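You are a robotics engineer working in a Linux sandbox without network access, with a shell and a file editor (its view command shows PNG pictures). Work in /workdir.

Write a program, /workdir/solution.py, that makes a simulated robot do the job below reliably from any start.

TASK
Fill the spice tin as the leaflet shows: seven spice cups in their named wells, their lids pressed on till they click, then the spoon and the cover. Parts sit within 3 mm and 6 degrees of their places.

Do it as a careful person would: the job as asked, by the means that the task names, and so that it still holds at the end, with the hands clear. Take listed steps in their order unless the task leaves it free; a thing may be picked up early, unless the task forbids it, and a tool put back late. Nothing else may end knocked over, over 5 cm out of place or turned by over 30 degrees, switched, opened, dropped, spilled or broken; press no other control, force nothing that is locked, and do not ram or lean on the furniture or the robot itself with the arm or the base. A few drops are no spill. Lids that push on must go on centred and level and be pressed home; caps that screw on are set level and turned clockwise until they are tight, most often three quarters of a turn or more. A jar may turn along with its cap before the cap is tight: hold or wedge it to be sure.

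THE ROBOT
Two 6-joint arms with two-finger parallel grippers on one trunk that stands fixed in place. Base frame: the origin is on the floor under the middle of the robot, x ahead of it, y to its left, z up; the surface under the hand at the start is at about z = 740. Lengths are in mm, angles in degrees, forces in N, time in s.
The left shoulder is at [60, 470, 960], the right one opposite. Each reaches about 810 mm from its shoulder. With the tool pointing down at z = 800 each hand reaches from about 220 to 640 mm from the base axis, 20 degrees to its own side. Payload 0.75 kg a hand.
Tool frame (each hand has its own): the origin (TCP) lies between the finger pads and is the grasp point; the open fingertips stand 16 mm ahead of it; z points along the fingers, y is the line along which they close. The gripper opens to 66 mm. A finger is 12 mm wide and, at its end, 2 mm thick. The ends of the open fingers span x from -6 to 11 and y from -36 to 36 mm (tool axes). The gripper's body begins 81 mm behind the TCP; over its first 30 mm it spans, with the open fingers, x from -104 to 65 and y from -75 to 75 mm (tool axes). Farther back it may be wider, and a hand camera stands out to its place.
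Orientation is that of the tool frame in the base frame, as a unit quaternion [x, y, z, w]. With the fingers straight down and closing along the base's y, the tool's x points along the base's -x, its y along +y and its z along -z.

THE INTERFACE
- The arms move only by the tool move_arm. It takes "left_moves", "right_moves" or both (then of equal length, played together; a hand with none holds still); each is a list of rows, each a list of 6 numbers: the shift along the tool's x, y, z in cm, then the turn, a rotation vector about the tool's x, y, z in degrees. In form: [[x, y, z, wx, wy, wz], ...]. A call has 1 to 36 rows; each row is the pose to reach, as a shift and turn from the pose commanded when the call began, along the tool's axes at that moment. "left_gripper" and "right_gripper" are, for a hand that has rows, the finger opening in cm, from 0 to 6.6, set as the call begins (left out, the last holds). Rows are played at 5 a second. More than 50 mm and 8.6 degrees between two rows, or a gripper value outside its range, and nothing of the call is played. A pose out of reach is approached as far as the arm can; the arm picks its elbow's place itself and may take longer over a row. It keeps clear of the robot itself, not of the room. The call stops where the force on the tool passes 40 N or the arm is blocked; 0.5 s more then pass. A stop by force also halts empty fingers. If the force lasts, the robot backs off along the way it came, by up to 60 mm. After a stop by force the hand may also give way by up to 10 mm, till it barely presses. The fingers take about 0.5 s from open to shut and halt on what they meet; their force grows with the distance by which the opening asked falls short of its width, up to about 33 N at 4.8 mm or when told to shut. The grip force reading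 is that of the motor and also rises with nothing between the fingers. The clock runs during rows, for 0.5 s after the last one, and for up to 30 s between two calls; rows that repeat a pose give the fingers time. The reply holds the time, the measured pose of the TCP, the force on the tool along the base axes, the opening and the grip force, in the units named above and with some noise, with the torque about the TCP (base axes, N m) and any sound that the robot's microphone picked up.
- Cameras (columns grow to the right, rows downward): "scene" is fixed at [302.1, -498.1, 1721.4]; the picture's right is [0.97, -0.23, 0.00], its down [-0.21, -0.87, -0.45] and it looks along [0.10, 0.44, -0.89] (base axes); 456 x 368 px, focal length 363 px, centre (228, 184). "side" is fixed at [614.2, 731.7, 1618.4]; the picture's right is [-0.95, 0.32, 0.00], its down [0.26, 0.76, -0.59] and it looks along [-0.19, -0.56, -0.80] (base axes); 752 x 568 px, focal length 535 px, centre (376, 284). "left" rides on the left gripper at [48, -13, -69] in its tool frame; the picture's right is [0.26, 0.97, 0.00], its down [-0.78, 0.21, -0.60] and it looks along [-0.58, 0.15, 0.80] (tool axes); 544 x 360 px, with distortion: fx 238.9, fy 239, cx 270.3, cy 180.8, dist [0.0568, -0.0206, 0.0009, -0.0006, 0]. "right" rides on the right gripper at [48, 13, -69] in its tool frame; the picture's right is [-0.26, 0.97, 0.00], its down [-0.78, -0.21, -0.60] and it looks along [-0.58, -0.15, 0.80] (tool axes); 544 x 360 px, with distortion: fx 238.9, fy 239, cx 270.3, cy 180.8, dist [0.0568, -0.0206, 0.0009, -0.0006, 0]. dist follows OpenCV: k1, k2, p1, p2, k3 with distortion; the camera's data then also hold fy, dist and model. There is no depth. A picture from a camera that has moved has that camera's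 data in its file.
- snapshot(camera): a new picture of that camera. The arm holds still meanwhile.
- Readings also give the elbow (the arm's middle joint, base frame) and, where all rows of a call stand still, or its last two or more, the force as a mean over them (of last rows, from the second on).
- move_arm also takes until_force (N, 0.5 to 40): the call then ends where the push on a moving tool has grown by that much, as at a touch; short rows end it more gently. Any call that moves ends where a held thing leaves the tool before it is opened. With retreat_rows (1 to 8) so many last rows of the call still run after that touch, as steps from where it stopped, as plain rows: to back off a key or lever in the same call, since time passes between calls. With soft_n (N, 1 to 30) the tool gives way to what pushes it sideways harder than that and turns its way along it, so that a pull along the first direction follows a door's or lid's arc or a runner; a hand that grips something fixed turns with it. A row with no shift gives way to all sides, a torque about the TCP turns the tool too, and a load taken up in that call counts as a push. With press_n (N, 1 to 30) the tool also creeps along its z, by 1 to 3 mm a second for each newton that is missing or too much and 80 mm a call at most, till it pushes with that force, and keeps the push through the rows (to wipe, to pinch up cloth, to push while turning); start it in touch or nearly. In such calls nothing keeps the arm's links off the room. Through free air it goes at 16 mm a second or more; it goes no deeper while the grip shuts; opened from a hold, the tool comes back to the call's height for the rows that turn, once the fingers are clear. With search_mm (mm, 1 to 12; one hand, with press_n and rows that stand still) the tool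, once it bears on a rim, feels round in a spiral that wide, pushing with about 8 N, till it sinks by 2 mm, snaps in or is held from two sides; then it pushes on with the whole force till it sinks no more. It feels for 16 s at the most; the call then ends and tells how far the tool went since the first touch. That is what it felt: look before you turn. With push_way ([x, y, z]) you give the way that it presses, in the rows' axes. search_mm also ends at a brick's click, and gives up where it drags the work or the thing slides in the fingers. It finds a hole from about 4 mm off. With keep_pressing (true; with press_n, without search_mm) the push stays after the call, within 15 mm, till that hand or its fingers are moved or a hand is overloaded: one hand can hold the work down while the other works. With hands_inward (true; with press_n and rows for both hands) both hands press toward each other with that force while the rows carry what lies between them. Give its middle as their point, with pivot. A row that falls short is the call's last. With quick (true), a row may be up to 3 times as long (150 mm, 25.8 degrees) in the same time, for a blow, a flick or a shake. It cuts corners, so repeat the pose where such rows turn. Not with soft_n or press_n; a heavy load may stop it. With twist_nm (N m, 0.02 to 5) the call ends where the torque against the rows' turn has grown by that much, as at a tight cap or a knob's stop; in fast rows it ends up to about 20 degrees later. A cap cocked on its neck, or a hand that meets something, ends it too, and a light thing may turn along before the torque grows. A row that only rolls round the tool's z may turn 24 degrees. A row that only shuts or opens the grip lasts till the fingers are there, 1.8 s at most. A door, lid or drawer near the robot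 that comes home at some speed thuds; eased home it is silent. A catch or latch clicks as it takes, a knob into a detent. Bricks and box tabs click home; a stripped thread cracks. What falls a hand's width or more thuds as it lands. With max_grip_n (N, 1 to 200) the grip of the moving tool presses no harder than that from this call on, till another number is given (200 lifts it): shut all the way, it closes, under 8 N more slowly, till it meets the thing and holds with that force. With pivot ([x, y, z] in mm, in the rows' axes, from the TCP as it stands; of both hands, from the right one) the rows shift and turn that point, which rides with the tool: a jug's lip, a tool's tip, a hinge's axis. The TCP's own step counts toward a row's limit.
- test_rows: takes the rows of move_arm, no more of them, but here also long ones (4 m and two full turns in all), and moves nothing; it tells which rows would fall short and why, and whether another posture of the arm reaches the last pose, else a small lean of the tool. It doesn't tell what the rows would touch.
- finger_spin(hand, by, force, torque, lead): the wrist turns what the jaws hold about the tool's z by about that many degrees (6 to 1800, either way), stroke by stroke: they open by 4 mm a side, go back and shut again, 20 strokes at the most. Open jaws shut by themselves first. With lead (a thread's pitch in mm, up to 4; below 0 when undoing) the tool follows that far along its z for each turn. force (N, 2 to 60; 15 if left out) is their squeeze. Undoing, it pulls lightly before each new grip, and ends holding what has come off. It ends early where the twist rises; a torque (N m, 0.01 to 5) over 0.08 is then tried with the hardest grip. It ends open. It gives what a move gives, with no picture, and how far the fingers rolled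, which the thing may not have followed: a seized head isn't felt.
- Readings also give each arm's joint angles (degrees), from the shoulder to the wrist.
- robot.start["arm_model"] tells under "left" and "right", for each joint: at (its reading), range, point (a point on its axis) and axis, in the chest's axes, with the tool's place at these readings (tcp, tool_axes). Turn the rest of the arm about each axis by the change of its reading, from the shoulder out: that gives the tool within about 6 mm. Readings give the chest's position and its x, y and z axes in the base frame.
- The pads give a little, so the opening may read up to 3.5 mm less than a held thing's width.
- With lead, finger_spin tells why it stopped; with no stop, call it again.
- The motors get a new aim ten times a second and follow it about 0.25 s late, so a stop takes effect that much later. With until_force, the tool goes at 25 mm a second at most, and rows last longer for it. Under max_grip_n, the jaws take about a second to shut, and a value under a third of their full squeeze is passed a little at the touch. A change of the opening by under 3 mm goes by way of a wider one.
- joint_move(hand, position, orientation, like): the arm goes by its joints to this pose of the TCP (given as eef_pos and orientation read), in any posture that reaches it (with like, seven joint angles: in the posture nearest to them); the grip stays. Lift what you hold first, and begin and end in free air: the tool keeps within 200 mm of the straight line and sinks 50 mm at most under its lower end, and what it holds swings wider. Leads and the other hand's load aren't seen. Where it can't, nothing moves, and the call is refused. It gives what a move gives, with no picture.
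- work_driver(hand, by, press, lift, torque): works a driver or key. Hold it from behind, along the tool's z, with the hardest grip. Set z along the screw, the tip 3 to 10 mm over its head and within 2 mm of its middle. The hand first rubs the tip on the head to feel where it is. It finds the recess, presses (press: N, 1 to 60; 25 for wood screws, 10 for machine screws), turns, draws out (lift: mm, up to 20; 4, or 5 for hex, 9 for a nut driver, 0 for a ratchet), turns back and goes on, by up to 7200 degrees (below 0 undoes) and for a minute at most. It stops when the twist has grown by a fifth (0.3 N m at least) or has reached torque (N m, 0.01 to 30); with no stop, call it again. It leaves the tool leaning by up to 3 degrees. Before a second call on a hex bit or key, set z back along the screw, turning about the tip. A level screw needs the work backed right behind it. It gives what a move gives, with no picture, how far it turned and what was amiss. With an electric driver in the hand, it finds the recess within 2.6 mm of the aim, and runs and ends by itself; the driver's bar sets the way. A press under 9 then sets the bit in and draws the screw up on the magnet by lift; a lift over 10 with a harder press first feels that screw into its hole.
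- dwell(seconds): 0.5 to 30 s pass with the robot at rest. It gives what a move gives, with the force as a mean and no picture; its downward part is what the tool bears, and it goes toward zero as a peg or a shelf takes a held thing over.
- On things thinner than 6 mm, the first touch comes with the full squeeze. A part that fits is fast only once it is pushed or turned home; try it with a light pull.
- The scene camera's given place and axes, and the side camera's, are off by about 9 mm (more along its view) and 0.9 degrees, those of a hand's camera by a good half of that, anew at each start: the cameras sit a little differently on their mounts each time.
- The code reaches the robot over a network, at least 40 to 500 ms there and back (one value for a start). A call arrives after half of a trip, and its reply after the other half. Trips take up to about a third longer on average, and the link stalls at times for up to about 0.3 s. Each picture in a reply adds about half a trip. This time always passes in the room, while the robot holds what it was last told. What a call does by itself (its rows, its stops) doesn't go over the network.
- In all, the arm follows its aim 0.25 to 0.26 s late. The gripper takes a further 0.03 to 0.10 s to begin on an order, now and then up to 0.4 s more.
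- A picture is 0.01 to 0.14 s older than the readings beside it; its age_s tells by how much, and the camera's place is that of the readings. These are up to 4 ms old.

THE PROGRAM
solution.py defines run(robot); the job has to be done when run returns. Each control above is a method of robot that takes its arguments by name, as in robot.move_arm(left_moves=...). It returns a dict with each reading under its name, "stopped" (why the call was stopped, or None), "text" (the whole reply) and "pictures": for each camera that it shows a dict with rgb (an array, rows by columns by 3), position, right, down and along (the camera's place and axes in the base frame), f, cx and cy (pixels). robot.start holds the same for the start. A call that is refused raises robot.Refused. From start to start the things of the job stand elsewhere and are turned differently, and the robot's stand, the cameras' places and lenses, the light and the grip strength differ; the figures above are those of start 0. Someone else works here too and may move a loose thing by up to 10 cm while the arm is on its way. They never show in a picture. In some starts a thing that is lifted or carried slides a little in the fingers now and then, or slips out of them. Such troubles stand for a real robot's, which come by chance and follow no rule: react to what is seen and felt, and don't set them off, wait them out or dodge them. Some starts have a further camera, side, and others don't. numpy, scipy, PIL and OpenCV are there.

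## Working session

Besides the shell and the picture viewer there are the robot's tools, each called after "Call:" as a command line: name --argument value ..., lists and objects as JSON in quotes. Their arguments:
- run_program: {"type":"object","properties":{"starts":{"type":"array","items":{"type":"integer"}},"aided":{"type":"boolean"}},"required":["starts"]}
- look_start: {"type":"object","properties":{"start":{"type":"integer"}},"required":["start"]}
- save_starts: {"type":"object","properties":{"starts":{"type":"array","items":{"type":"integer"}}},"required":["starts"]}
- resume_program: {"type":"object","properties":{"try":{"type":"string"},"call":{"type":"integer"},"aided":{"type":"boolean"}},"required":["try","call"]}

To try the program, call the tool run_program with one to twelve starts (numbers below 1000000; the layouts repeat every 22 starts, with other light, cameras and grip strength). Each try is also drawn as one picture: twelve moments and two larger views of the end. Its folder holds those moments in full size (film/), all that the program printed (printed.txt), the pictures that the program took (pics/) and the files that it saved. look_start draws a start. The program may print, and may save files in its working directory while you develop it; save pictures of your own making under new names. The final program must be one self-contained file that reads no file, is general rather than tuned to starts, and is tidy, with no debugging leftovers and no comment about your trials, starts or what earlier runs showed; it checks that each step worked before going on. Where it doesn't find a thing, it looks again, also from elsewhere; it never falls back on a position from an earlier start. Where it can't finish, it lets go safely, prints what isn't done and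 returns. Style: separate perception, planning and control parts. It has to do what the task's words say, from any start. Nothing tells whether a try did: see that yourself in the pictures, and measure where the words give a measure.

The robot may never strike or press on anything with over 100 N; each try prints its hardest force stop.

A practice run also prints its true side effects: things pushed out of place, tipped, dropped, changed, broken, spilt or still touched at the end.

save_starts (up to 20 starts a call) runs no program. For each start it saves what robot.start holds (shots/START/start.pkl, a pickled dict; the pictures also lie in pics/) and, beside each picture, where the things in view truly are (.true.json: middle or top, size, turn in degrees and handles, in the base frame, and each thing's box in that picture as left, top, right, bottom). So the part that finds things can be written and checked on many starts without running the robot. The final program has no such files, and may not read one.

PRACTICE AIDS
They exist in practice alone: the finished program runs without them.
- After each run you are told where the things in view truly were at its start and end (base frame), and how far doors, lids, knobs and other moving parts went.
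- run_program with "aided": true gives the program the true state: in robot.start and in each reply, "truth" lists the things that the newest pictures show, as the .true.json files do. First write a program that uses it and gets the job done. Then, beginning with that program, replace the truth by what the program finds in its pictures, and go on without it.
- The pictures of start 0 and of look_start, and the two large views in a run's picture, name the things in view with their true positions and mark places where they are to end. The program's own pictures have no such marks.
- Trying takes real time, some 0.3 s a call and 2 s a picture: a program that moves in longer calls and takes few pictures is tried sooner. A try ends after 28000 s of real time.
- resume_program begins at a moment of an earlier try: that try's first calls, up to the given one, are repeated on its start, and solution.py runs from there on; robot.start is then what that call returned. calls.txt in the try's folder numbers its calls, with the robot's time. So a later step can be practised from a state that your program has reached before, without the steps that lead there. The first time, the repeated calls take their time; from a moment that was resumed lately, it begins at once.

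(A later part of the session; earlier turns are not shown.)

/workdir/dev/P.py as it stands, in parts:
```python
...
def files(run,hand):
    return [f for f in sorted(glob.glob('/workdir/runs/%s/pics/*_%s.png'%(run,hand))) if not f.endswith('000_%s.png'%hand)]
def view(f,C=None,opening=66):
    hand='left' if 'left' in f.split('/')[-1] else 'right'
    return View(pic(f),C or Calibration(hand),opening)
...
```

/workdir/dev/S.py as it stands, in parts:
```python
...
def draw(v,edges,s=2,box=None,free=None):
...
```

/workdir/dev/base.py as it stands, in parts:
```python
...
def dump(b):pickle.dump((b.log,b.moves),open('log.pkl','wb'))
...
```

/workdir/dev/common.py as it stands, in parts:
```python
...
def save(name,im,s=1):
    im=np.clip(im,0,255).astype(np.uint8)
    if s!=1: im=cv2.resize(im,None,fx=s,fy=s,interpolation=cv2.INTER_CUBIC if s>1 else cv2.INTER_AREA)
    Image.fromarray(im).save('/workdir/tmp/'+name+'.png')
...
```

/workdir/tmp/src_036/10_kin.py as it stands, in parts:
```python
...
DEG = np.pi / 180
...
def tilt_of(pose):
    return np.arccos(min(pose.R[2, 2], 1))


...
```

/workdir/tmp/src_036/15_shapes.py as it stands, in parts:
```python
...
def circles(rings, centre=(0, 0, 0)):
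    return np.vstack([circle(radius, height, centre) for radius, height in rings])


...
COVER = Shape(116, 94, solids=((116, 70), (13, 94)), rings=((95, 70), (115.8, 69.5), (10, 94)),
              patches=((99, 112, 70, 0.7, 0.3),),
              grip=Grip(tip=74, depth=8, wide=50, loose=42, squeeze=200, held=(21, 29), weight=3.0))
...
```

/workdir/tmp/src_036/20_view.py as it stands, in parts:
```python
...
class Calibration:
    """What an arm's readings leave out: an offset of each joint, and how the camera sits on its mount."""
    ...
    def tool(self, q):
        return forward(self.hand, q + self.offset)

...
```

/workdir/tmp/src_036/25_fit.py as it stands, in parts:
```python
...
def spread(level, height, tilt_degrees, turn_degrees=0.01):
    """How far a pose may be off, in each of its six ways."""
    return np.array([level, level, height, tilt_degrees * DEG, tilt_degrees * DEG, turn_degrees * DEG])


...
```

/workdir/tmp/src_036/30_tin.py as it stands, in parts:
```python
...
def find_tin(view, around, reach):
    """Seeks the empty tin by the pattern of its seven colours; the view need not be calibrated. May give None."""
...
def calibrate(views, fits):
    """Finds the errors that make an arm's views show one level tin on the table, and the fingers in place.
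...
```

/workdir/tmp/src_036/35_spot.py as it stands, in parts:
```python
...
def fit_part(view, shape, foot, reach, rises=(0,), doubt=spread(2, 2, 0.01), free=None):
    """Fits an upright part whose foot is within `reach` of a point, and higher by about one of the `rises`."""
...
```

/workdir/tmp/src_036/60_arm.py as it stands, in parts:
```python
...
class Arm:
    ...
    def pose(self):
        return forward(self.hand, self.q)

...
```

View /workdir/tmp/a190.png

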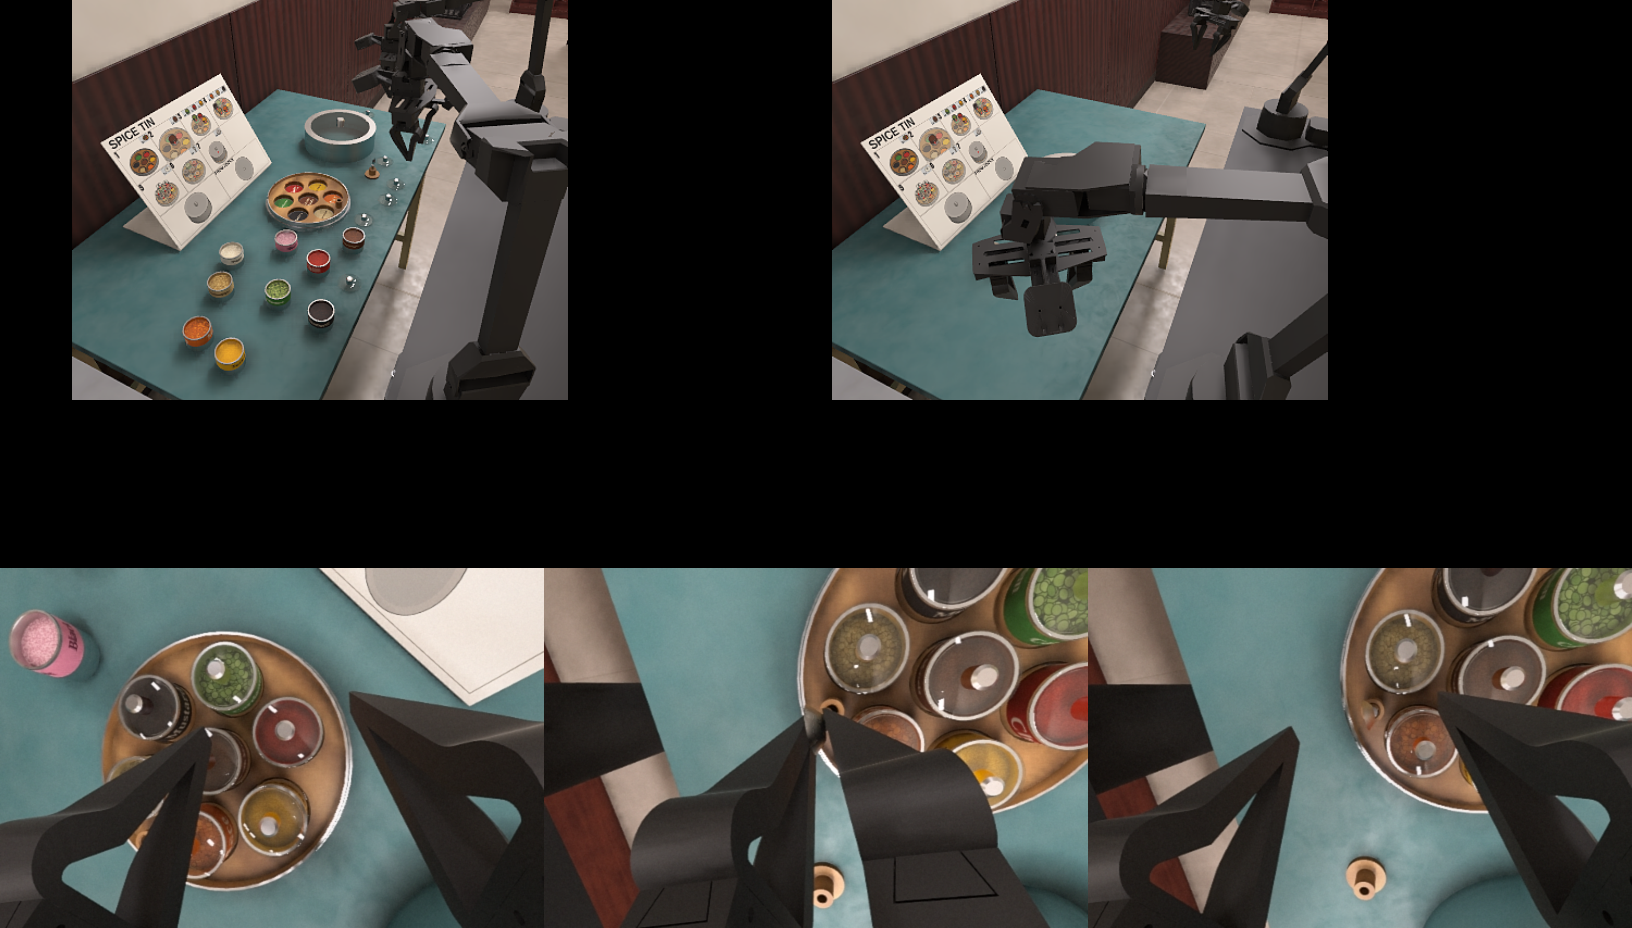

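Call:
run_program --starts '[194,195,196,197,198,199,200,201]'

```text
start 194: the program ran to its end; ended at 673 s after 430 calls; force stops 0; side effects: none; picture: runs/037_start194/film.png
truly, at the start (base frame, mm): spice tin middle [577.0, 48.0, 760.0], turned -94.0 degrees; garam masala cup middle [443.0, 341.0, 761.0], turned 2.0 degrees; turmeric cup middle [609.0, 442.0, 761.0], turned -149.0 degrees; chilli cup middle [403.0, 158.0, 761.0], turned 78.0 degrees; cardamom cup middle [340.0, 247.0, 761.0], turned 171.0 degrees; mustard cup middle [355.0, 424.0, 761.0], turned -7.0 degrees; coriander cup middle [437.0, 427.0, 761.0], turned -73.0 degrees; mace cup middle [517.0, 408.0, 761.0], turned 10.0 degrees; spice spoon middle [419.0, -116.0, 774.0], turned -85.0 degrees; tin cover middle [538.0, -280.0, 787.0], turned -97.0 degrees; cup lid middle [323.0, 138.0, 751.0], turned 91.0 degrees; cup lid middle [373.0, 36.0, 751.0], turned -129.0 degrees; cup lid middle [342.0, -70.0, 751.0], turned -7.0 degrees; cup lid middle [343.0, -154.0, 751.0], turned 18.0 degrees; cup lid middle [360.0, -230.0, 751.0], turned -90.0 degrees; cup lid middle [354.0, -329.0, 751.0], turned 78.0 degrees
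truly, at the end (base frame, mm): spice tin middle [559.0, 58.0, 760.0], turned -93.0 degrees; garam masala cup middle [559.0, 58.0, 765.0], turned 41.0 degrees; turmeric cup middle [556.0, -10.0, 765.0], turned -141.0 degrees; chilli cup middle [617.0, 21.0, 765.0], turned 123.0 degrees; cardamom cup middle [619.0, 88.0, 765.0], turned -110.0 degrees; mustard cup middle [564.0, 126.0, 765.0], turned -8.0 degrees; coriander cup middle [503.0, 95.0, 765.0], turned -29.0 degrees; mace cup middle [499.0, 28.0, 765.0], turned -3.0 degrees; spice spoon middle [470.0, 63.0, 786.0], turned -87.0 degrees; tin cover middle [560.0, 59.0, 801.0], turned -114.0 degrees; cup lid middle [619.0, 88.0, 793.0], turned 157.0 degrees; cup lid middle [564.0, 126.0, 793.0], turned -91.0 degrees; cup lid middle [559.0, 58.0, 793.0], turned 21.0 degrees; cup lid middle [617.0, 21.0, 793.0], turned 50.0 degrees; cup lid middle [503.0, 95.0, 793.0], turned -88.0 degrees; cup lid middle [556.0, -10.0, 793.0], turned 36.0 degrees
The tin is filled and covered.

start 195: the program ran to its end; ended at 667 s after 424 calls; force stops 0; side effects: none; picture: runs/037_start195/film.png
truly, at the start (base frame, mm): spice tin middle [470.0, -9.0, 760.0], turned -87.0 degrees; garam masala cup middle [595.0, 171.0, 761.0], turned 17.0 degrees; turmeric cup middle [516.0, 415.0, 761.0], turned 31.0 degrees; chilli cup middle [291.0, 300.0, 761.0], turned -68.0 degrees; cardamom cup middle [417.0, 340.0, 761.0], turned 169.0 degrees; mustard cup middle [321.0, 462.0, 761.0], turned -9.0 degrees; coriander cup middle [645.0, 297.0, 761.0], turned 134.0 degrees; mace cup middle [504.0, 182.0, 761.0], turned -28.0 degrees; spice spoon middle [338.0, -170.0, 774.0], turned -90.0 degrees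; tin cover middle [480.0, -322.0, 787.0], turned -95.0 degrees; cup lid middle [325.0, 168.0, 751.0], turned -87.0 degrees; cup lid middle [255.0, -195.0, 751.0], turned -53.0 degrees; cup lid middle [262.0, -70.0, 751.0], turned 3.0 degrees; cup lid middle [235.0, -284.0, 751.0], turned 143.0 degrees; cup lid middle [248.0, -459.0, 751.0], turned -173.0 degrees; cup lid middle [266.0, -374.0, 751.0], turned -88.0 degrees
truly, at the end (base frame, mm): spice tin middle [471.0, -9.0, 760.0], turned -87.0 degrees; garam masala cup middle [472.0, -9.0, 765.0], turned -9.0 degrees; turmeric cup middle [474.0, -77.0, 765.0], turned 40.0 degrees; chilli cup middle [531.0, -40.0, 765.0], turned 16.0 degrees; cardamom cup middle [528.0, 28.0, 765.0], turned -180.0 degrees; mustard cup middle [466.0, 59.0, 765.0], turned -2.0 degrees; coriander cup middle [411.0, 22.0, 765.0], turned 93.0 degrees; mace cup middle [413.0, -46.0, 765.0], turned -24.0 degrees; spice spoon middle [382.0, -14.0, 786.0], turned -87.0 degrees; tin cover middle [471.0, -8.0, 801.0], turned -95.0 degrees; cup lid middle [466.0, 59.0, 793.0], turned -44.0 degrees; cup lid middle [413.0, -46.0, 793.0], turned -90.0 degrees; cup lid middle [528.0, 28.0, 793.0], turned 53.0 degrees; cup lid middle [474.0, -77.0, 793.0], turned 27.0 degrees; cup lid middle [531.0, -40.0, 793.0], turned 119.0 degrees; cup lid middle [411.0, 22.0, 793.0], turned -152.0 degrees
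The tin is filled and covered.

start 196: the program ran to its end; ended at 709 s after 448 calls; force stops 0; side effects: none; picture: runs/037_start196/film.png
truly, at the start (base frame, mm): spice tin middle [486.0, -2.0, 760.0], turned -86.0 degrees; garam masala cup middle [447.0, 262.0, 761.0], turned 93.0 degrees; turmeric cup middle [543.0, 458.0, 761.0], turned -164.0 degrees; chilli cup middle [304.0, 107.0, 761.0], turned 130.0 degrees; cardamom cup middle [642.0, 304.0, 761.0], turned 171.0 degrees; mustard cup middle [472.0, 365.0, 761.0], turned 163.0 degrees; coriander cup middle [557.0, 371.0, 761.0], turned -160.0 degrees; mace cup middle [378.0, 393.0, 761.0], turned 179.0 degrees; spice spoon middle [374.0, -206.0, 774.0], turned -108.0 degrees; tin cover middle [533.0, -277.0, 787.0], turned -92.0 degrees; cup lid middle [303.0, 5.0, 751.0], turned -176.0 degrees; cup lid middle [306.0, 294.0, 751.0], turned -112.0 degrees; cup lid middle [303.0, -97.0, 751.0], turned -7.0 degrees; cup lid middle [295.0, -186.0, 751.0], turned 163.0 degrees; cup lid middle [299.0, -277.0, 751.0], turned -77.0 degrees; cup lid middle [360.0, -374.0, 751.0], turned 159.0 degrees
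truly, at the end (base frame, mm): spice tin middle [488.0, -1.0, 760.0], turned -85.0 degrees; garam masala cup middle [489.0, -1.0, 765.0], turned 111.0 degrees; turmeric cup middle [494.0, -69.0, 765.0], turned -166.0 degrees; chilli cup middle [551.0, -30.0, 765.0], turned 104.0 degrees; cardamom cup middle [544.0, 38.0, 765.0], turned 164.0 degrees; mustard cup middle [482.0, 65.0, 765.0], turned 164.0 degrees; coriander cup middle [427.0, 27.0, 765.0], turned -123.0 degrees; mace cup middle [434.0, -40.0, 765.0], turned -77.0 degrees; spice spoon middle [400.0, -10.0, 786.0], turned -85.0 degrees; tin cover middle [488.0, -1.0, 801.0], turned -91.0 degrees; cup lid middle [482.0, 65.0, 793.0], turned -139.0 degrees; cup lid middle [544.0, 38.0, 793.0], turned -53.0 degrees; cup lid middle [434.0, -40.0, 793.0], turned -56.0 degrees; cup lid middle [489.0, -1.0, 793.0], turned 125.0 degrees; cup lid middle [551.0, -30.0, 793.0], turned -134.0 degrees; cup lid middle [427.0, 27.0, 793.0], turned 129.0 degrees
Setback: the move stopped: stopped in row 18 (left hand): the held thing left the tool; the commanded pose is now the measured one.
The tin is filled and covered.

start 197: the program ran to its end; ended at 816 s after 469 calls; force stops 0; side effects: none; picture: runs/037_start197/film.png
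truly, at the start (base frame, mm): spice tin middle [440.0, 103.0, 760.0], turned -90.0 degrees; garam masala cup middle [553.0, 289.0, 761.0], turned -92.0 degrees; turmeric cup middle [507.0, 569.0, 761.0], turned -59.0 degrees; chilli cup middle [401.0, 406.0, 761.0], turned 126.0 degrees; cardamom cup middle [372.0, 605.0, 761.0], turned 100.0 degrees; mustard cup middle [663.0, 390.0, 761.0], turned 47.0 degrees; coriander cup middle [265.0, 227.0, 761.0], turned 8.0 degrees; mace cup middle [255.0, 357.0, 761.0], turned 174.0 degrees; spice spoon middle [399.0, -54.0, 774.0], turned -99.0 degrees; tin cover middle [491.0, -238.0, 787.0], turned -91.0 degrees; cup lid middle [317.0, 437.0, 751.0], turned -5.0 degrees; cup lid middle [260.0, 86.0, 751.0], turned 139.0 degrees; cup lid middle [253.0, -15.0, 751.0], turned -88.0 degrees; cup lid middle [261.0, -90.0, 751.0], turned -92.0 degrees; cup lid middle [299.0, -192.0, 751.0], turned 165.0 degrees; cup lid middle [462.0, -434.0, 751.0], turned 118.0 degrees
truly, at the end (base frame, mm): spice tin middle [441.0, 102.0, 760.0], turned -90.0 degrees; garam masala cup middle [442.0, 102.0, 765.0], turned -117.0 degrees; turmeric cup middle [442.0, 35.0, 765.0], turned -120.0 degrees; chilli cup middle [499.0, 68.0, 765.0], turned 155.0 degrees; cardamom cup middle [499.0, 136.0, 765.0], turned 36.0 degrees; mustard cup middle [441.0, 170.0, 765.0], turned -3.0 degrees; coriander cup middle [382.0, 136.0, 765.0], turned 134.0 degrees; mace cup middle [383.0, 68.0, 765.0], turned -177.0 degrees; spice spoon middle [353.0, 103.0, 786.0], turned -89.0 degrees; tin cover middle [442.0, 103.0, 801.0], turned -93.0 degrees; cup lid middle [442.0, 102.0, 793.0], turned -4.0 degrees; cup lid middle [499.0, 68.0, 793.0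], turned -150.0 degrees; cup lid middle [499.0, 136.0, 793.0], turned -19.0 degrees; cup lid middle [441.0, 170.0, 793.0], turned -67.0 degrees; cup lid middle [383.0, 68.0, 793.0], turned 133.0 degrees; cup lid middle [442.0, 35.0, 793.0], turned 119.0 degrees
Setback: the move stopped: stopped in row 11 (left hand): the held thing left the tool; the commanded pose is now the measured one.
Setback: the move stopped: stopped in row 9 (left hand): the held thing left the tool; the commanded pose is now the measured one.
Setback: the move stopped: stopped in row 14 (left hand): the held thing left the tool; the commanded pose is now the measured one.
The tin is filled and covered.

start 198: the program ran to its end; ended at 678 s after 440 calls; force stops 0; side effects: none; picture: runs/037_start198/film.png
truly, at the start (base frame, mm): spice tin middle [560.0, 84.0, 760.0], turned -90.0 degrees; garam masala cup middle [573.0, 494.0, 761.0], turned 113.0 degrees; turmeric cup middle [476.0, 548.0, 761.0], turned -6.0 degrees; chilli cup middle [351.0, 309.0, 761.0], turned 8.0 degrees; cardamom cup middle [754.0, 382.0, 761.0], turned -99.0 degrees; mustard cup middle [422.0, 469.0, 761.0], turned -3.0 degrees; coriander cup middle [608.0, 280.0, 761.0], turned -20.0 degrees; mace cup middle [513.0, 387.0, 761.0], turned 93.0 degrees; spice spoon middle [438.0, -70.0, 774.0], turned -90.0 degrees; tin cover middle [550.0, -210.0, 787.0], turned -90.0 degrees; cup lid middle [354.0, 202.0, 751.0], turned 163.0 degrees; cup lid middle [331.0, 451.0, 751.0], turned -104.0 degrees; cup lid middle [363.0, 28.0, 751.0], turned -63.0 degrees; cup lid middle [365.0, -68.0, 751.0], turned -81.0 degrees; cup lid middle [351.0, -223.0, 751.0], turned -105.0 degrees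; cup lid middle [304.0, -372.0, 751.0], turned 114.0 degrees
truly, at the end (base frame, mm): spice tin middle [564.0, 81.0, 760.0], turned -90.0 degrees; garam masala cup middle [565.0, 80.0, 765.0], turned 93.0 degrees; turmeric cup middle [565.0, 13.0, 765.0], turned -4.0 degrees; chilli cup middle [624.0, 47.0, 765.0], turned 35.0 degrees; cardamom cup middle [623.0, 115.0, 765.0], turned -136.0 degrees; mustard cup middle [565.0, 148.0, 765.0], turned -9.0 degrees; coriander cup middle [505.0, 114.0, 765.0], turned -52.0 degrees; mace cup middle [506.0, 47.0, 765.0], turned 114.0 degrees; spice spoon middle [475.0, 80.0, 786.0], turned -89.0 degrees; tin cover middle [563.0, 81.0, 801.0], turned -106.0 degrees; cup lid middle [623.0, 115.0, 793.0], turned -139.0 degrees; cup lid middle [624.0, 47.0, 793.0], turned -76.0 degrees; cup lid middle [565.0, 148.0, 793.0], turned -28.0 degrees; cup lid middle [565.0, 80.0, 793.0], turned -59.0 degrees; cup lid middle [505.0, 114.0, 793.0], turned -134.0 degrees; cup lid middle [565.0, 13.0, 793.0], turned 65.0 degrees
Setback: the garam masala cup is not where it was.
The tin is filled and covered.

start 199: the program ran to its end; ended at 714 s after 426 calls; force stops 0; side effects: none; picture: runs/037_start199/film.png
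truly, at the start (base frame, mm): spice tin middle [557.0, 55.0, 760.0], turned -97.0 degrees; garam masala cup middle [373.0, 478.0, 761.0], turned -61.0 degrees; turmeric cup middle [670.0, 425.0, 761.0], turned -24.0 degrees; chilli cup middle [365.0, 173.0, 761.0], turned -69.0 degrees; cardamom cup middle [525.0, 531.0, 761.0], turned -149.0 degrees; mustard cup middle [464.0, 345.0, 761.0], turned 127.0 degrees; coriander cup middle [417.0, 259.0, 761.0], turned 108.0 degrees; mace cup middle [464.0, 441.0, 761.0], turned -119.0 degrees; spice spoon middle [437.0, -117.0, 774.0], turned -95.0 degrees; tin cover middle [603.0, -228.0, 787.0], turned -90.0 degrees; cup lid middle [336.0, 346.0, 751.0], turned -112.0 degrees; cup lid middle [360.0, 44.0, 751.0], turned -13.0 degrees; cup lid middle [353.0, -57.0, 751.0], turned -41.0 degrees; cup lid middle [438.0, -231.0, 751.0], turned -169.0 degrees; cup lid middle [481.0, -411.0, 751.0], turned 117.0 degrees; cup lid middle [358.0, -290.0, 751.0], turned 2.0 degrees
truly, at the end (base frame, mm): spice tin middle [556.0, 55.0, 760.0], turned -97.0 degrees; garam masala cup middle [556.0, 55.0, 765.0], turned -42.0 degrees; turmeric cup middle [549.0, -12.0, 765.0], turned -40.0 degrees; chilli cup middle [611.0, 15.0, 765.0], turned -29.0 degrees; cardamom cup middle [619.0, 82.0, 765.0], turned -168.0 degrees; mustard cup middle [563.0, 123.0, 765.0], turned 121.0 degrees; coriander cup middle [503.0, 97.0, 765.0], turned 123.0 degrees; mace cup middle [495.0, 29.0, 765.0], turned -111.0 degrees; spice spoon middle [468.0, 66.0, 786.0], turned -96.0 degrees; tin cover middle [557.0, 56.0, 801.0], turned -97.0 degrees; cup lid middle [611.0, 15.0, 793.0], turned -61.0 degrees; cup lid middle [619.0, 82.0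, 793.0], turned 49.0 degrees; cup lid middle [563.0, 123.0, 793.0], turned -15.0 degrees; cup lid middle [556.0, 55.0, 793.0], turned -178.0 degrees; cup lid middle [495.0, 29.0, 793.0], turned 111.0 degrees; cup lid middle [549.0, -12.0, 793.0], turned -46.0 degrees
Setback: the mace cup is not where it was.
The tin is filled and covered.

start 200: the program ran to its end; ended at 1238 s after 677 calls; force stops 0; side effects: none; picture: runs/037_start200/film.png
truly, at the start (base frame, mm): spice tin middle [556.0, 8.0, 760.0], turned 91.0 degrees; garam masala cup middle [751.0, 461.0, 761.0], turned 133.0 degrees; turmeric cup middle [412.0, 377.0, 761.0], turned 20.0 degrees; chilli cup middle [343.0, 265.0, 761.0], turned -7.0 degrees; cardamom cup middle [479.0, 487.0, 761.0], turned -72.0 degrees; mustard cup middle [392.0, 523.0, 761.0], turned 80.0 degrees; coriander cup middle [702.0, 353.0, 761.0], turned -172.0 degrees; mace cup middle [302.0, 380.0, 761.0], turned 145.0 degrees; spice spoon middle [399.0, -149.0, 774.0], turned -84.0 degrees; tin cover middle [583.0, -338.0, 787.0], turned -3.0 degrees; cup lid middle [296.0, 118.0, 751.0], turned -175.0 degrees; cup lid middle [314.0, 41.0, 751.0], turned 179.0 degrees; cup lid middle [383.0, 154.0, 751.0], turned 162.0 degrees; cup lid middle [341.0, -42.0, 751.0], turned -51.0 degrees; cup lid middle [370.0, -269.0, 751.0], turned -80.0 degrees; cup lid middle [373.0, -356.0, 751.0], turned -110.0 degrees
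truly, at the end (base frame, mm): spice tin middle [527.0, -69.0, 760.0], turned 87.0 degrees; garam masala cup middle [528.0, -68.0, 765.0], turned 82.0 degrees; turmeric cup middle [530.0, -1.0, 765.0], turned 51.0 degrees; chilli cup middle [471.0, -32.0, 765.0], turned 33.0 degrees; cardamom cup middle [467.0, -101.0, 765.0], turned -92.0 degrees; mustard cup middle [524.0, -138.0, 765.0], turned 4.0 degrees; coriander cup middle [585.0, -106.0, 765.0], turned 99.0 degrees; mace cup middle [588.0, -37.0, 765.0], turned 172.0 degrees; spice spoon middle [616.0, -73.0, 786.0], turned -92.0 degrees; tin cover middle [574.0, -296.0, 794.0], turned -2.0 degrees; cup lid middle [588.0, -37.0, 793.0], turned -114.0 degrees; cup lid middle [530.0, -1.0, 793.0], turned -134.0 degrees; cup lid middle [528.0, -68.0, 793.0], turned -153.0 degrees; cup lid middle [471.0, -32.0, 793.0], turned -26.0 degrees; cup lid middle [585.0, -106.0, 793.0], turned -121.0 degrees; cup lid middle [524.0, -138.0, 793.0], turned -153.0 degrees
Setback: the cardamom cup is not where it was.
Setback: the move stopped: stopped in row 16 (right hand): the held thing left the tool; the commanded pose is now the measured one.
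Giving up: the cover won't go to its place.
Not done: the cover is not on

start 201: the program ran to its end; ended at 692 s after 408 calls; force stops 0; side effects: none; picture: runs/037_start201/film.png
truly, at the start (base frame, mm): spice tin middle [432.0, 56.0, 760.0], turned -96.0 degrees; garam masala cup middle [411.0, 367.0, 761.0], turned 149.0 degrees; turmeric cup middle [525.0, 517.0, 761.0], turned -149.0 degrees; chilli cup middle [285.0, 265.0, 761.0], turned 150.0 degrees; cardamom cup middle [239.0, 384.0, 761.0], turned 103.0 degrees; mustard cup middle [323.0, 394.0, 761.0], turned 22.0 degrees; coriander cup middle [517.0, 402.0, 761.0], turned -82.0 degrees; mace cup middle [403.0, 501.0, 761.0], turned 156.0 degrees; spice spoon middle [335.0, -152.0, 774.0], turned -90.0 degrees; tin cover middle [485.0, -269.0, 787.0], turned -93.0 degrees; cup lid middle [249.0, 141.0, 751.0], turned -30.0 degrees; cup lid middle [251.0, 49.0, 751.0], turned -68.0 degrees; cup lid middle [242.0, -51.0, 751.0], turned -86.0 degrees; cup lid middle [263.0, -146.0, 751.0], turned -88.0 degrees; cup lid middle [259.0, -268.0, 751.0], turned 157.0 degrees; cup lid middle [246.0, -423.0, 751.0], turned 5.0 degrees
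truly, at the end (base frame, mm): spice tin middle [432.0, 56.0, 760.0], turned -96.0 degrees; garam masala cup middle [433.0, 56.0, 765.0], turned 135.0 degrees; turmeric cup middle [426.0, -11.0, 765.0], turned 152.0 degrees; chilli cup middle [488.0, 16.0, 765.0], turned -148.0 degrees; cardamom cup middle [494.0, 82.0, 765.0], turned 154.0 degrees; mustard cup middle [438.0, 123.0, 765.0], turned 32.0 degrees; coriander cup middle [377.0, 97.0, 765.0], turned -101.0 degrees; mace cup middle [371.0, 28.0, 765.0], turned 50.0 degrees; spice spoon middle [343.0, 65.0, 786.0], turned -96.0 degrees; tin cover middle [433.0, 56.0, 801.0], turned -93.0 degrees; cup lid middle [377.0, 97.0, 793.0], turned -2.0 degrees; cup lid middle [494.0, 82.0, 793.0], turned -2.0 degrees; cup lid middle [438.0, 123.0, 793.0], turned -47.0 degrees; cup lid middle [426.0, -11.0, 793.0], turned 177.0 degrees; cup lid middle [371.0, 28.0, 793.0], turned 128.0 degrees; cup lid middle [488.0, 16.0, 793.0], turned -61.0 degrees
Setback: the garam masala cup is not where it was.
The tin is filled and covered.
```

```bash
cd /workdir; ls runs/037_start200/pics | grep png | tail -110 | tr '\n' ' '; cat src/25_fit.py; sed -n 75,118p src/35_spot.py
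```

```text
424_left.png 426_left.png 428_left.png 436_left.png 446_left.png 448_left.png 450_left.png 458_left.png 468_left.png 472_right.png 475_right.png 498_right.png 500_right.png 502_right.png 511_right.png 513_right.png 526_right.png 530_right.png 532_right.png 546_right.png 548_right.png 550_right.png 552_right.png 554_right.png 556_right.png 558_right.png 560_right.png 562_right.png 564_right.png 566_right.png 569_right.png 571_right.png 573_right.png 575_right.png 577_right.png 579_right.png 581_right.png 583_right.png 585_right.png 587_right.png 589_right.png 591_right.png 594_right.png 596_right.png 598_right.png 600_right.png 602_right.png 604_right.png 606_right.png 608_right.png 610_right.png 612_right.png 614_right.png 616_right.png 618_right.png 621_right.png 623_right.png 625_right.png 627_right.png 629_right.png 631_right.png 633_right.png 635_right.png 637_right.png 639_right.png 641_right.png 643_right.png 646_right.png 648_right.png 650_right.png 652_right.png 654_right.png 656_right.png 658_right.png 660_right.png 662_right.png 664_right.png 666_right.png 668_right.png 670_right.png 672_right.png 675_right.png 677_right.png 679_right.png 681_right.png 683_right.png 685_right.png 687_right.png 689_right.png 691_right.png 693_right.png 695_right.png 697_right.png 699_right.png 701_right.png 703_right.png 706_right.png 708_right.png 710_right.png 712_right.png 714_right.png 716_right.png 718_right.png 720_right.png 722_right.png 724_right.png 726_right.png 728_right.png 730_right.png 732_right.png 

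# ======================================================================================================================
# Perception: fitting a known shape to the edges in a picture
# ======================================================================================================================

Fit = namedtuple("Fit", "pose support seen information")


def tint(colours):
    """Colour coordinates that hardly change with the brightness of the light."""
    log = np.log(np.asarray(colours, np.float32) + 12)
    return np.stack([log[..., 0] - log[..., 1], log[..., 1] - log[..., 2], 0.35 * log.mean(-1)], axis=-1)


def colour_shares(image, colours):
    """For each of the colours, how surely each pixel shows it rather than another of them, or none."""
    tints = tint(image)
    odds = np.array([np.exp(-(norm(tints - tint(colour)) / 0.14) ** 2) for colour in colours])
    return odds / (odds.sum(0) + 0.002)


def disc_mean(image, radius, hole=-1):
    """The mean over a disc, or over a ring, round each pixel."""
    steps = np.arange(-int(radius), int(radius) + 1)
    distance = np.hypot(*np.meshgrid(steps, steps))
    kernel = ((distance <= radius) & (distance > hole)).astype(np.float32)
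    return cv2.filter2D(image.astype(np.float32), -1, kernel / kernel.sum())


def largest_patch(mask):
    _, labels = cv2.connectedComponents(cv2.morphologyEx(mask.astype(np.uint8), cv2.MORPH_OPEN, np.ones((3, 3))))
    return labels == 1 + np.argmax(np.bincount(labels.ravel(), minlength=2)[1:])


def spread(level, height, tilt_degrees, turn_degrees=0.01):
    """How far a pose may be off, in each of its six ways."""
    return np.array([level, level, height, tilt_degrees * DEG, tilt_degrees * DEG, turn_degrees * DEG])


def nearest_edges(view, edges, free, scale):
    """Seeks each expected edge along its normal. Gives the pixels found, the normals and a weight (-1: covered)."""
    pixels = view.project(edges)
    along, pixels = unit(pixels[:, 1] - pixels[:, 0]), pixels[:, 0]
    across = along[:, ::-1] * [-1, 1]
    reach = np.ceil(3 + 2.5 * scale)
    offsets = np.arange(-reach, reach + 0.1, 0.5)
    places = pixels[:, None] + across[:, None] * offsets[:, None]
    colours = sum(sample(view.image, places + k * along[:, None]) for k in (-1, 0, 1)) / 3
    slope = 2 * norm(gaussian_filter1d(colours, 1.1, axis=1, order=1))
    before, peak, after = slope[:, :-2], slope[:, 1:-1], slope[:, 2:]
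    found = offsets[1:-1] + 0.25 * np.clip((before - after) / np.minimum(before - 2 * peak + after, -1e-6), -1, 1)
    strength = np.where((peak > before) & (peak >= after) & (peak > 3), peak, 0)
    best = np.arange(len(edges)), np.argmax(strength * np.exp(-(found / (2.8 * scale)) ** 2), axis=1)
    weight = np.where(sample(free, places).min(1) > 0.99, np.minimum(strength[best] / 15, 1), -1)
    return pixels + across * found[best][:, None], across, weight


def fit_edges(view, edges, guess, doubt, free=None, scales=(1.2, 0.8, 0.5, 0.4)):
    """The pose near `guess` at which a shape's edges lie on those of the picture. `doubt` is a spread.

    Also tells which share of the edges can be seen, and which share of those was found.
    """
    x, prior, free = np.zeros(6), np.diag(doubt ** -2.0), view.free if free is None else free
    for scale in scales:
        pixels, across, weight = nearest_edges(view, guess.nudged(x)(edges), free, scale)

        def misses(nudge):
            return np.sum((view.project(guess.nudged(nudge)(edges[:, 0])) - pixels) * across, axis=1)

        J = slopes(misses, x)
        base = misses(x) - J @ x
        for _ in range(6):
            trust = np.maximum(weight, 0) / (1 + ((base + J @ x) / scale) ** 2) ** 2
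            information = J.T @ (J * trust[:, None]) + prior
            x = -np.linalg.solve(information, J.T @ (trust * base))
    seen = weight >= 0
    found = (weight > 0) & (abs(base + J @ x) < 0.7)
    return Fit(guess.nudged(x), found.sum() / max(seen.sum(), 1), seen.mean(), information)


def plan_grid(centre, reach, cell):
    """Points of a square grid on the table, x along the first axis."""
    steps = np.arange(-round(reach / cell), round(reach / cell) + 1) * cell
    x, y = np.meshgrid(centre[0] + steps, centre[1] + steps, indexing="ij")
    return np.dstack([x, y, np.full_like(x, TABLE)])


def sight_line(points, eye, height):
    """Where the lines from the points to the eye pass a level."""
    return points + (eye - points) * (height - points[..., 2:]) / (eye[2] - points[..., 2:])


def hidden_by(points, eye, foot, radius, height):
    """Which points an upright cylinder hides from the eye."""
    start, run = (points - foot)[..., :2], (sight_line(points, eye, foot[2] + height) - points)[..., :2]
    share = np.clip(-np.sum(start * run, -1) / np.maximum(np.sum(run * run, -1), 1e-9), 0, 1)
    return (points[..., 2] < foot[2] + height - 1) & (norm(start + run * share[..., None]) < radius)


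def ring_map(view, grid, rings, free):
    """For each point of a plan grid, how plainly the picture has edges along these level circles round it (to 1)."""
    cell, total = grid[1, 0, 0] - grid[0, 0, 0], 0
    for radius, height in rings:
        pixels = view.project(grid + UP * height)
        plan = cv2.GaussianBlur(sample(view.image, pixels), (0, 0), 0.6)
        shown = cv2.erode(sample(free, pixels), np.ones((3, 3)))
        gx, gy = cv2.Sobel(plan, -1, 0, 1) / 8, cv2.Sobel(plan, -1, 1, 0) / 8
        gain = shown / (cv2.blur(np.sum(gx * gx + gy * gy, -1), (5, 5)) + 12)
        steps = np.arange(-int(radius / cell) - 3, int(radius / cell) + 4)
        x, y = np.meshgrid(steps, steps, indexing="ij")
        band, angle = np.exp(-(np.hypot(x, y) - radius / cell) ** 2), 2 * np.arctan2(y, x)
        for field, pattern in ((gx * gx - gy * gy, np.cos(angle)), (2 * gx * gy, np.sin(angle))):
            kernel = band * pattern / band.sum()
            total = total + cv2.filter2D(field.sum(-1) * gain, -1, kernel, borderType=cv2.BORDER_CONSTANT)
    return total / len(rings)
def spot_in_all(views, shape, table):
    """The places that the views agree on, the surest first."""
    seen = [spot(v, shape, table, v.camera.p, v.camera.p[2] - TABLE) for v in views]
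    rated, kept = [], []
    for candidate in itertools.chain(*seen):
        outline = candidate.point + circles(shape.rings)[:, 0]
        votes = [max([s.score for s in spots if norm(s.point - candidate.point) < 9], default=0) for spots in seen]
        voters = sum(vote > 0 or plain_sight(v, outline, v.free).mean() > 0.9 for v, vote in zip(views, votes))
        rated.append(Spot((sum(votes) + 0.3 * candidate.score) / (voters + 0.8), candidate.point))
    for candidate in sorted(rated, key=lambda s: -s.score):
        if all(norm(candidate.point - other.point) > 1.7 * shape.radius for other in kept):
            kept.append(candidate)
    return kept


def spice_misfits(views, foot):
    """How unlike each of the spices a cup's content looks, allowing for uneven light and for sheen."""
    surface = foot + np.vstack([ring(30) * radius for radius in (5, 9, 12, 15, 18, 20)]) + UP * 38
    light, sheen = (a.reshape(-1, 1) for a in np.meshgrid(np.linspace(-0.4, 0.4, 9), np.linspace(0, 140, 8)))
    looks = np.exp(light[..., None]) * np.hypot(list(SPICE_COLOURS.values()), sheen[..., None])
    misfits = []
    for view in views:
        shown = sample(view.image, view.project(surface))[plain_sight(view, surface, view.free, 1.3)]
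        if len(shown) > len(surface) / 3:
            off = norm(tint(view.exposed(looks)) - tint(least_pale(shown, 20)))
            misfits.append(np.hypot(off, np.hypot(light / 2, sheen / 1250)).min(0))
    return dict(zip(SPICE_COLOURS, np.mean(misfits or [np.ones(len(SPICE_COLOURS))], axis=0)))


def fit_part(view, shape, foot, reach, rises=(0,), doubt=spread(2, 2, 0.01), free=None):
    """Fits an upright part whose foot is within `reach` of a point, and higher by about one of the `rises`."""
    free = view.free if free is None else free
    size = max(radius for radius, _ in shape.rings)
    grid = plan_grid(foot, reach + size + 4, 0.5 + size / 200) + UP * (foot[2] - TABLE)
    scores = np.array([ring_map(view, grid + UP * rise, shape.rings, free) for rise in rises])
    k, i, j = np.unravel_index(np.argmax(np.where(norm(grid - foot) <= reach, scores, -9)), scores.shape)
    return fit_edges(view, circles(shape.rings), Pose(grid[i, j] + UP * rises[k]), doubt, free, (1.5, 1, 0.6, 0.4))


def pinpoint(view, shape, foot, within):
    """Just where a part stands, if that is near a point; or None."""
    fit = fit_part(view, shape._replace(rings=shape.rings + shape.faint_rings), foot, 40, doubt=spread(3, 1, 0.01))
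    return np.r_[fit.pose.p[:2], foot[2]] if fit.support > 0.3 and norm(fit.pose.p - foot) < within else None
```

View /workdir/runs/037_start200/film.png

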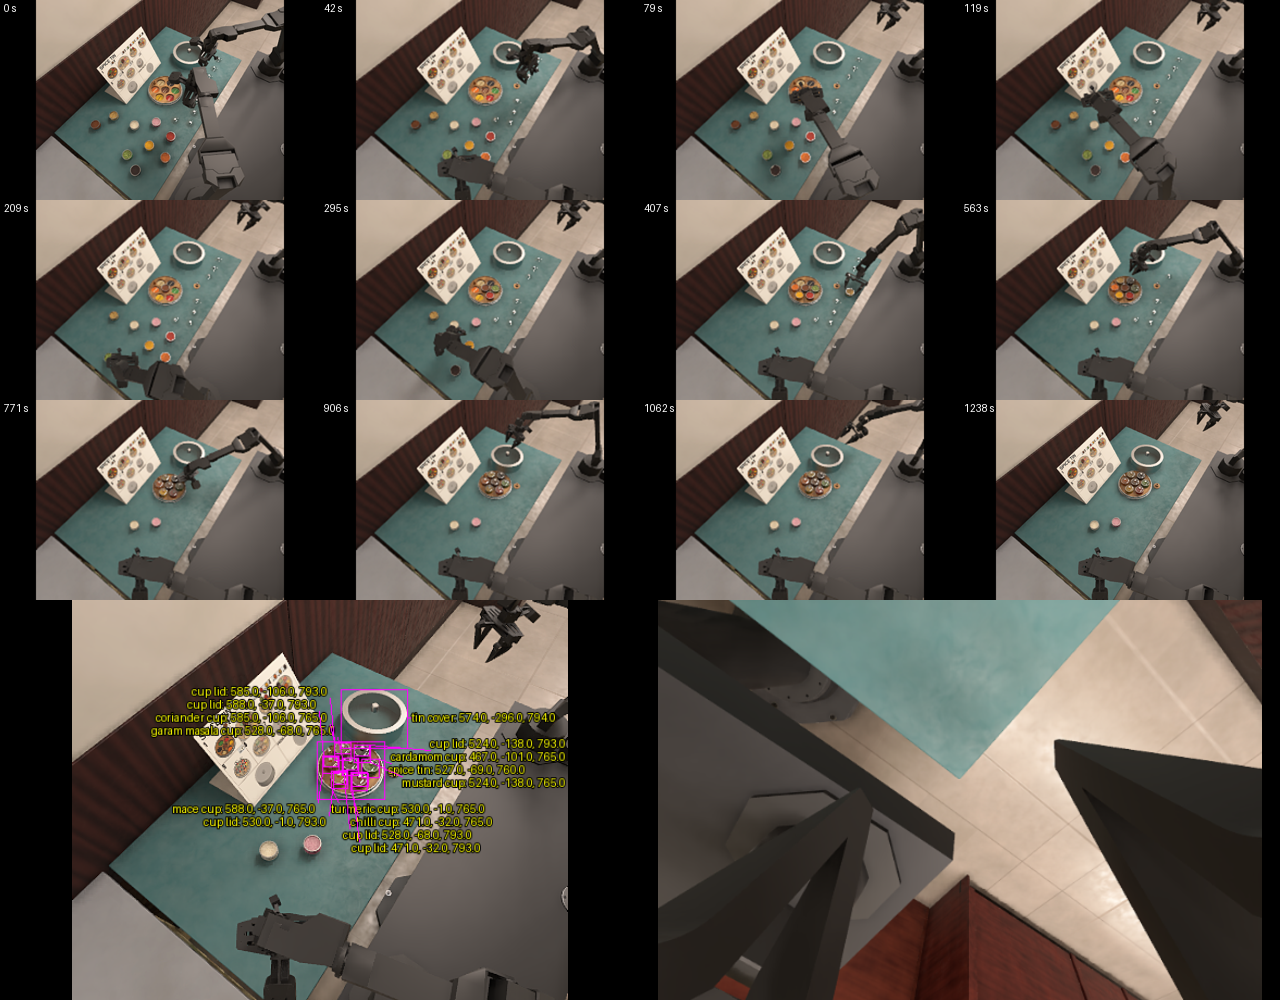

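```bash
cd /workdir/dev; grep -n -A16 "^def fit_held" ../src/*.py | cut -d- -f3-; grep -n -A22 "^def seen_past" ../src/*.py | cut -d- -f3-; cat ../src/20_view.py | sed -n 1,95p; cat > Q.py <<'E'
from P import *
def calib(run,hand):
    C=Calibration(hand);V=[view(f,C) for f in files(run,hand)[:8]];fit=find_tin(V[0],[520,60],280)
    tin,n=calibrate(V,[fit]+[find_tin(v,fit.pose.p,150) for v in V[1:]]);print(tin.p,n);return C
E
python - <<'E'
from Q import *
C=calib('037_start200','right');pickle.dump(C.errors,open('/workdir/tmp/c200.pkl','wb'));ims=[]
for k in (552,560,569):
    v=view('/workdir/runs/037_start200/pics/%d_right.png'%k,C);foot=np.array([574,-296,740.])
    f=fit_part(v,COVER,foot,40,doubt=spread(3,1,.01));g=fit_part(v,COVER,foot,40,rises=(0,8,16),doubt=spread(5,8,5))
    print(v.tool.p,f.pose.p,f.support,f.seen,'|',g.pose.p,tilt_of(g.pose)/DEG,g.support)
ims=[draw(v,f.pose(circles(COVER.rings)),1.5 and 2),draw(v,g.pose(circles(COVER.rings)),2)]
Image.fromarray(np.hstack(ims)).resize((1632,540)).save('/workdir/tmp/a200.png')
E
```

```text
../src/35_spot.py:174:def fit_held(view, shape, part):
    """Measures anew the pose of a part in the fingers (in the tool frame), as it may slide or swivel between them."""
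    if shape is SPOON:
        return part
    top = UP * shape.height
    foot = (view.tool @ part)(top) - top
    if shape is LID:      # its knob stands clear of the fingers, but is too small to show a height or a tilt
        fit = fit_part(view, shape, foot, 4, doubt=spread(3, 0.01, 0.01), free=np.ones_like(view.free))
    else:
        fit = fit_part(view, shape, foot, 6, rises=(-9, -6, -3, 0, 3), doubt=spread(3, 3, 5))
    return view.tool.inverse() @ fit.pose if fit.support > 0.5 else part
../src/35_spot.py:165:def seen_past(view, shape, part):
    """The pixels that a held part leaves free. Lids and the cover are mostly of glass."""
    pose, knob = view.tool @ part, shape.solids[-1]
    if shape is COVER:
        window = view.free - view.without(pose(ring(40) * 93 + UP * 70))
        return window * view.without(pose(cylinder(knob[0], 24) + UP * 70))
    return view.without(pose(cylinder(knob[0] + 1, knob[1])))


def fit_held(view, shape, part):
    """Measures anew the pose of a part in the fingers (in the tool frame), as it may slide or swivel between them."""
    if shape is SPOON:
        return part
    top = UP * shape.height
    foot = (view.tool @ part)(top) - top
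    if shape is LID:      # its knob stands clear of the fingers, but is too small to show a height or a tilt
        fit = fit_part(view, shape, foot, 4, doubt=spread(3, 0.01, 0.01), free=np.ones_like(view.free))
    else:
        fit = fit_part(view, shape, foot, 6, rises=(-9, -6, -3, 0, 3), doubt=spread(3, 3, 5))
    return view.tool.inverse() @ fit.pose if fit.support > 0.5 else part


# ======================================================================================================================
# Perception: pictures from the hand cameras
# ======================================================================================================================

MOUNT = {"left": Pose([47.9, -12.55, -69.57], rot(np.radians([-31.133, -23.982, 72.428]))),
         "right": Pose([47.63, 12.25, -69.61], rot(np.radians([-25.67, -33.345, 100.792])))}
FINGER_COLOUR, USUAL_LEVEL = (36, 34, 31), 112


class Calibration:
    """What an arm's readings leave out: an offset of each joint, and how the camera sits on its mount."""

    def __init__(self, hand, errors=np.zeros(12)):
        self.hand = hand
        self.set(errors)

    def set(self, errors):
        self.errors = np.array(errors)
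        self.offset, self.mount = self.errors[:6], MOUNT[self.hand].nudged(self.errors[6:])

    def tool(self, q):
        return forward(self.hand, q + self.offset)

    def camera(self, q):
        return self.tool(q) @ self.mount


def sample(image, pixels):
    """The image's values at an array of pixel places; zero outside it."""
    rows = pixels.reshape(len(pixels), -1, 2).astype(np.float32)
    return cv2.remap(image, rows, None, cv2.INTER_LINEAR).reshape(pixels.shape[:-1] + image.shape[2:])


def least_pale(colours, percent):
    """The mean of that share of the colours which has the least white in it."""
    return colours[colours.min(1) <= np.percentile(colours.min(1), percent)].mean(0)


class View:
    """One picture of a hand camera. `free` marks the pixels that the fingers leave uncovered."""

    def __init__(self, picture, calibration, opening):
        self.calibration, self.opening = calibration, opening
        self.image = picture["rgb"].astype(np.float32)
        self.focal = np.array([picture["f"], picture.get("fy", picture["f"])])
        self.centre = np.array([picture["cx"], picture["cy"]])
        self.distortion = picture.get("dist", np.zeros(5))
        axes = rot(rot_vector(np.column_stack([picture["right"], picture["down"], picture["along"]])))
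        self.q = inverse(calibration.hand, Pose(picture["position"], axes) @ MOUNT[calibration.hand].inverse())
        self.refresh()
        fingers = least_pale(self.image[self.free == 0], 70) / FINGER_COLOUR
        self.exposure = fingers / fingers.mean() * np.median(self.image.min(-1)[self.free > 0]) / USUAL_LEVEL

    def exposed(self, colours):
        """How colours come out in this picture: with the cast that the fingers show, and bleached if it is bright."""
        return np.minimum(colours * self.exposure, 255)

    def refresh(self):
        """Takes up the calibration as it now stands."""
        self.tool, self.camera = self.calibration.tool(self.q), self.calibration.camera(self.q)
        self.free = np.zeros(self.image.shape[:2], np.float32)
        self.free[2:-2, 2:-2] = 1
        for side, part in itertools.product((-1, 1), FINGER_PARTS):
            self.free = self.without(self.tool((part + [0, self.opening / 2, 0]) * [1, side, 1]))

    def foreseen_from(self, tool):
        """A stand-in for the view from another pose of the tool: the same lens and fingers."""
        view = copy.copy(self)
        view.q = inverse(self.calibration.hand, tool) - self.calibration.offset
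        view.tool, view.camera = tool, tool @ self.calibration.mount
        return view

    def without(self, corners):
        """The free pixels, less those that a convex body with these corners covers."""
        hull = cv2.convexHull(np.clip(self.project(corners), -20000, 20000).round().astype(np.int32))
        return cv2.polylines(cv2.fillConvexPoly(self.free.copy(), hull, 0), [hull], True, 0, 5)

    def project(self, points):
        seen = (points - self.camera.p) @ self.camera.R
        depth = np.maximum(seen[..., 2], 2)
        x, y = seen[..., 0] / depth, seen[..., 1] / depth
        k1, k2, p1, p2, k3 = self.distortion
        r2 = np.minimum(x * x + y * y, 2.2)
        gain = 1 + r2 * (k1 + r2 * (k2 + r2 * k3)) + 2 * np.clip(p1 * y + p2 * x, -0.1, 0.1)
        return np.stack([x * gain + p2 * r2, y * gain + p1 * r2], axis=-1) * self.focal + self.centre


def refreshed(views):
    for view in views:
        view.refresh()
    return views
[558.36   1.9  739.96] 8
[ 573.1  -313.99  916.06] [ 573.28 -306.11  740.17] 0.17535545023696683 0.659375 | [ 572.88 -300.45  745.7 ] 3.4737043986734024 0.916256157635468
[ 568.81 -311.3   916.75] [ 573.5  -306.02  740.42] 0.1932367149758454 0.646875 | [ 573.01 -300.27  745.94] 3.512006308855123 0.935
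[ 569.76 -309.74  916.68] [ 573.29 -306.27  740.12] 0.1722488038277512 0.653125 | [ 572.77 -300.44  745.86] 3.382769420181523 0.9310344827586207
```

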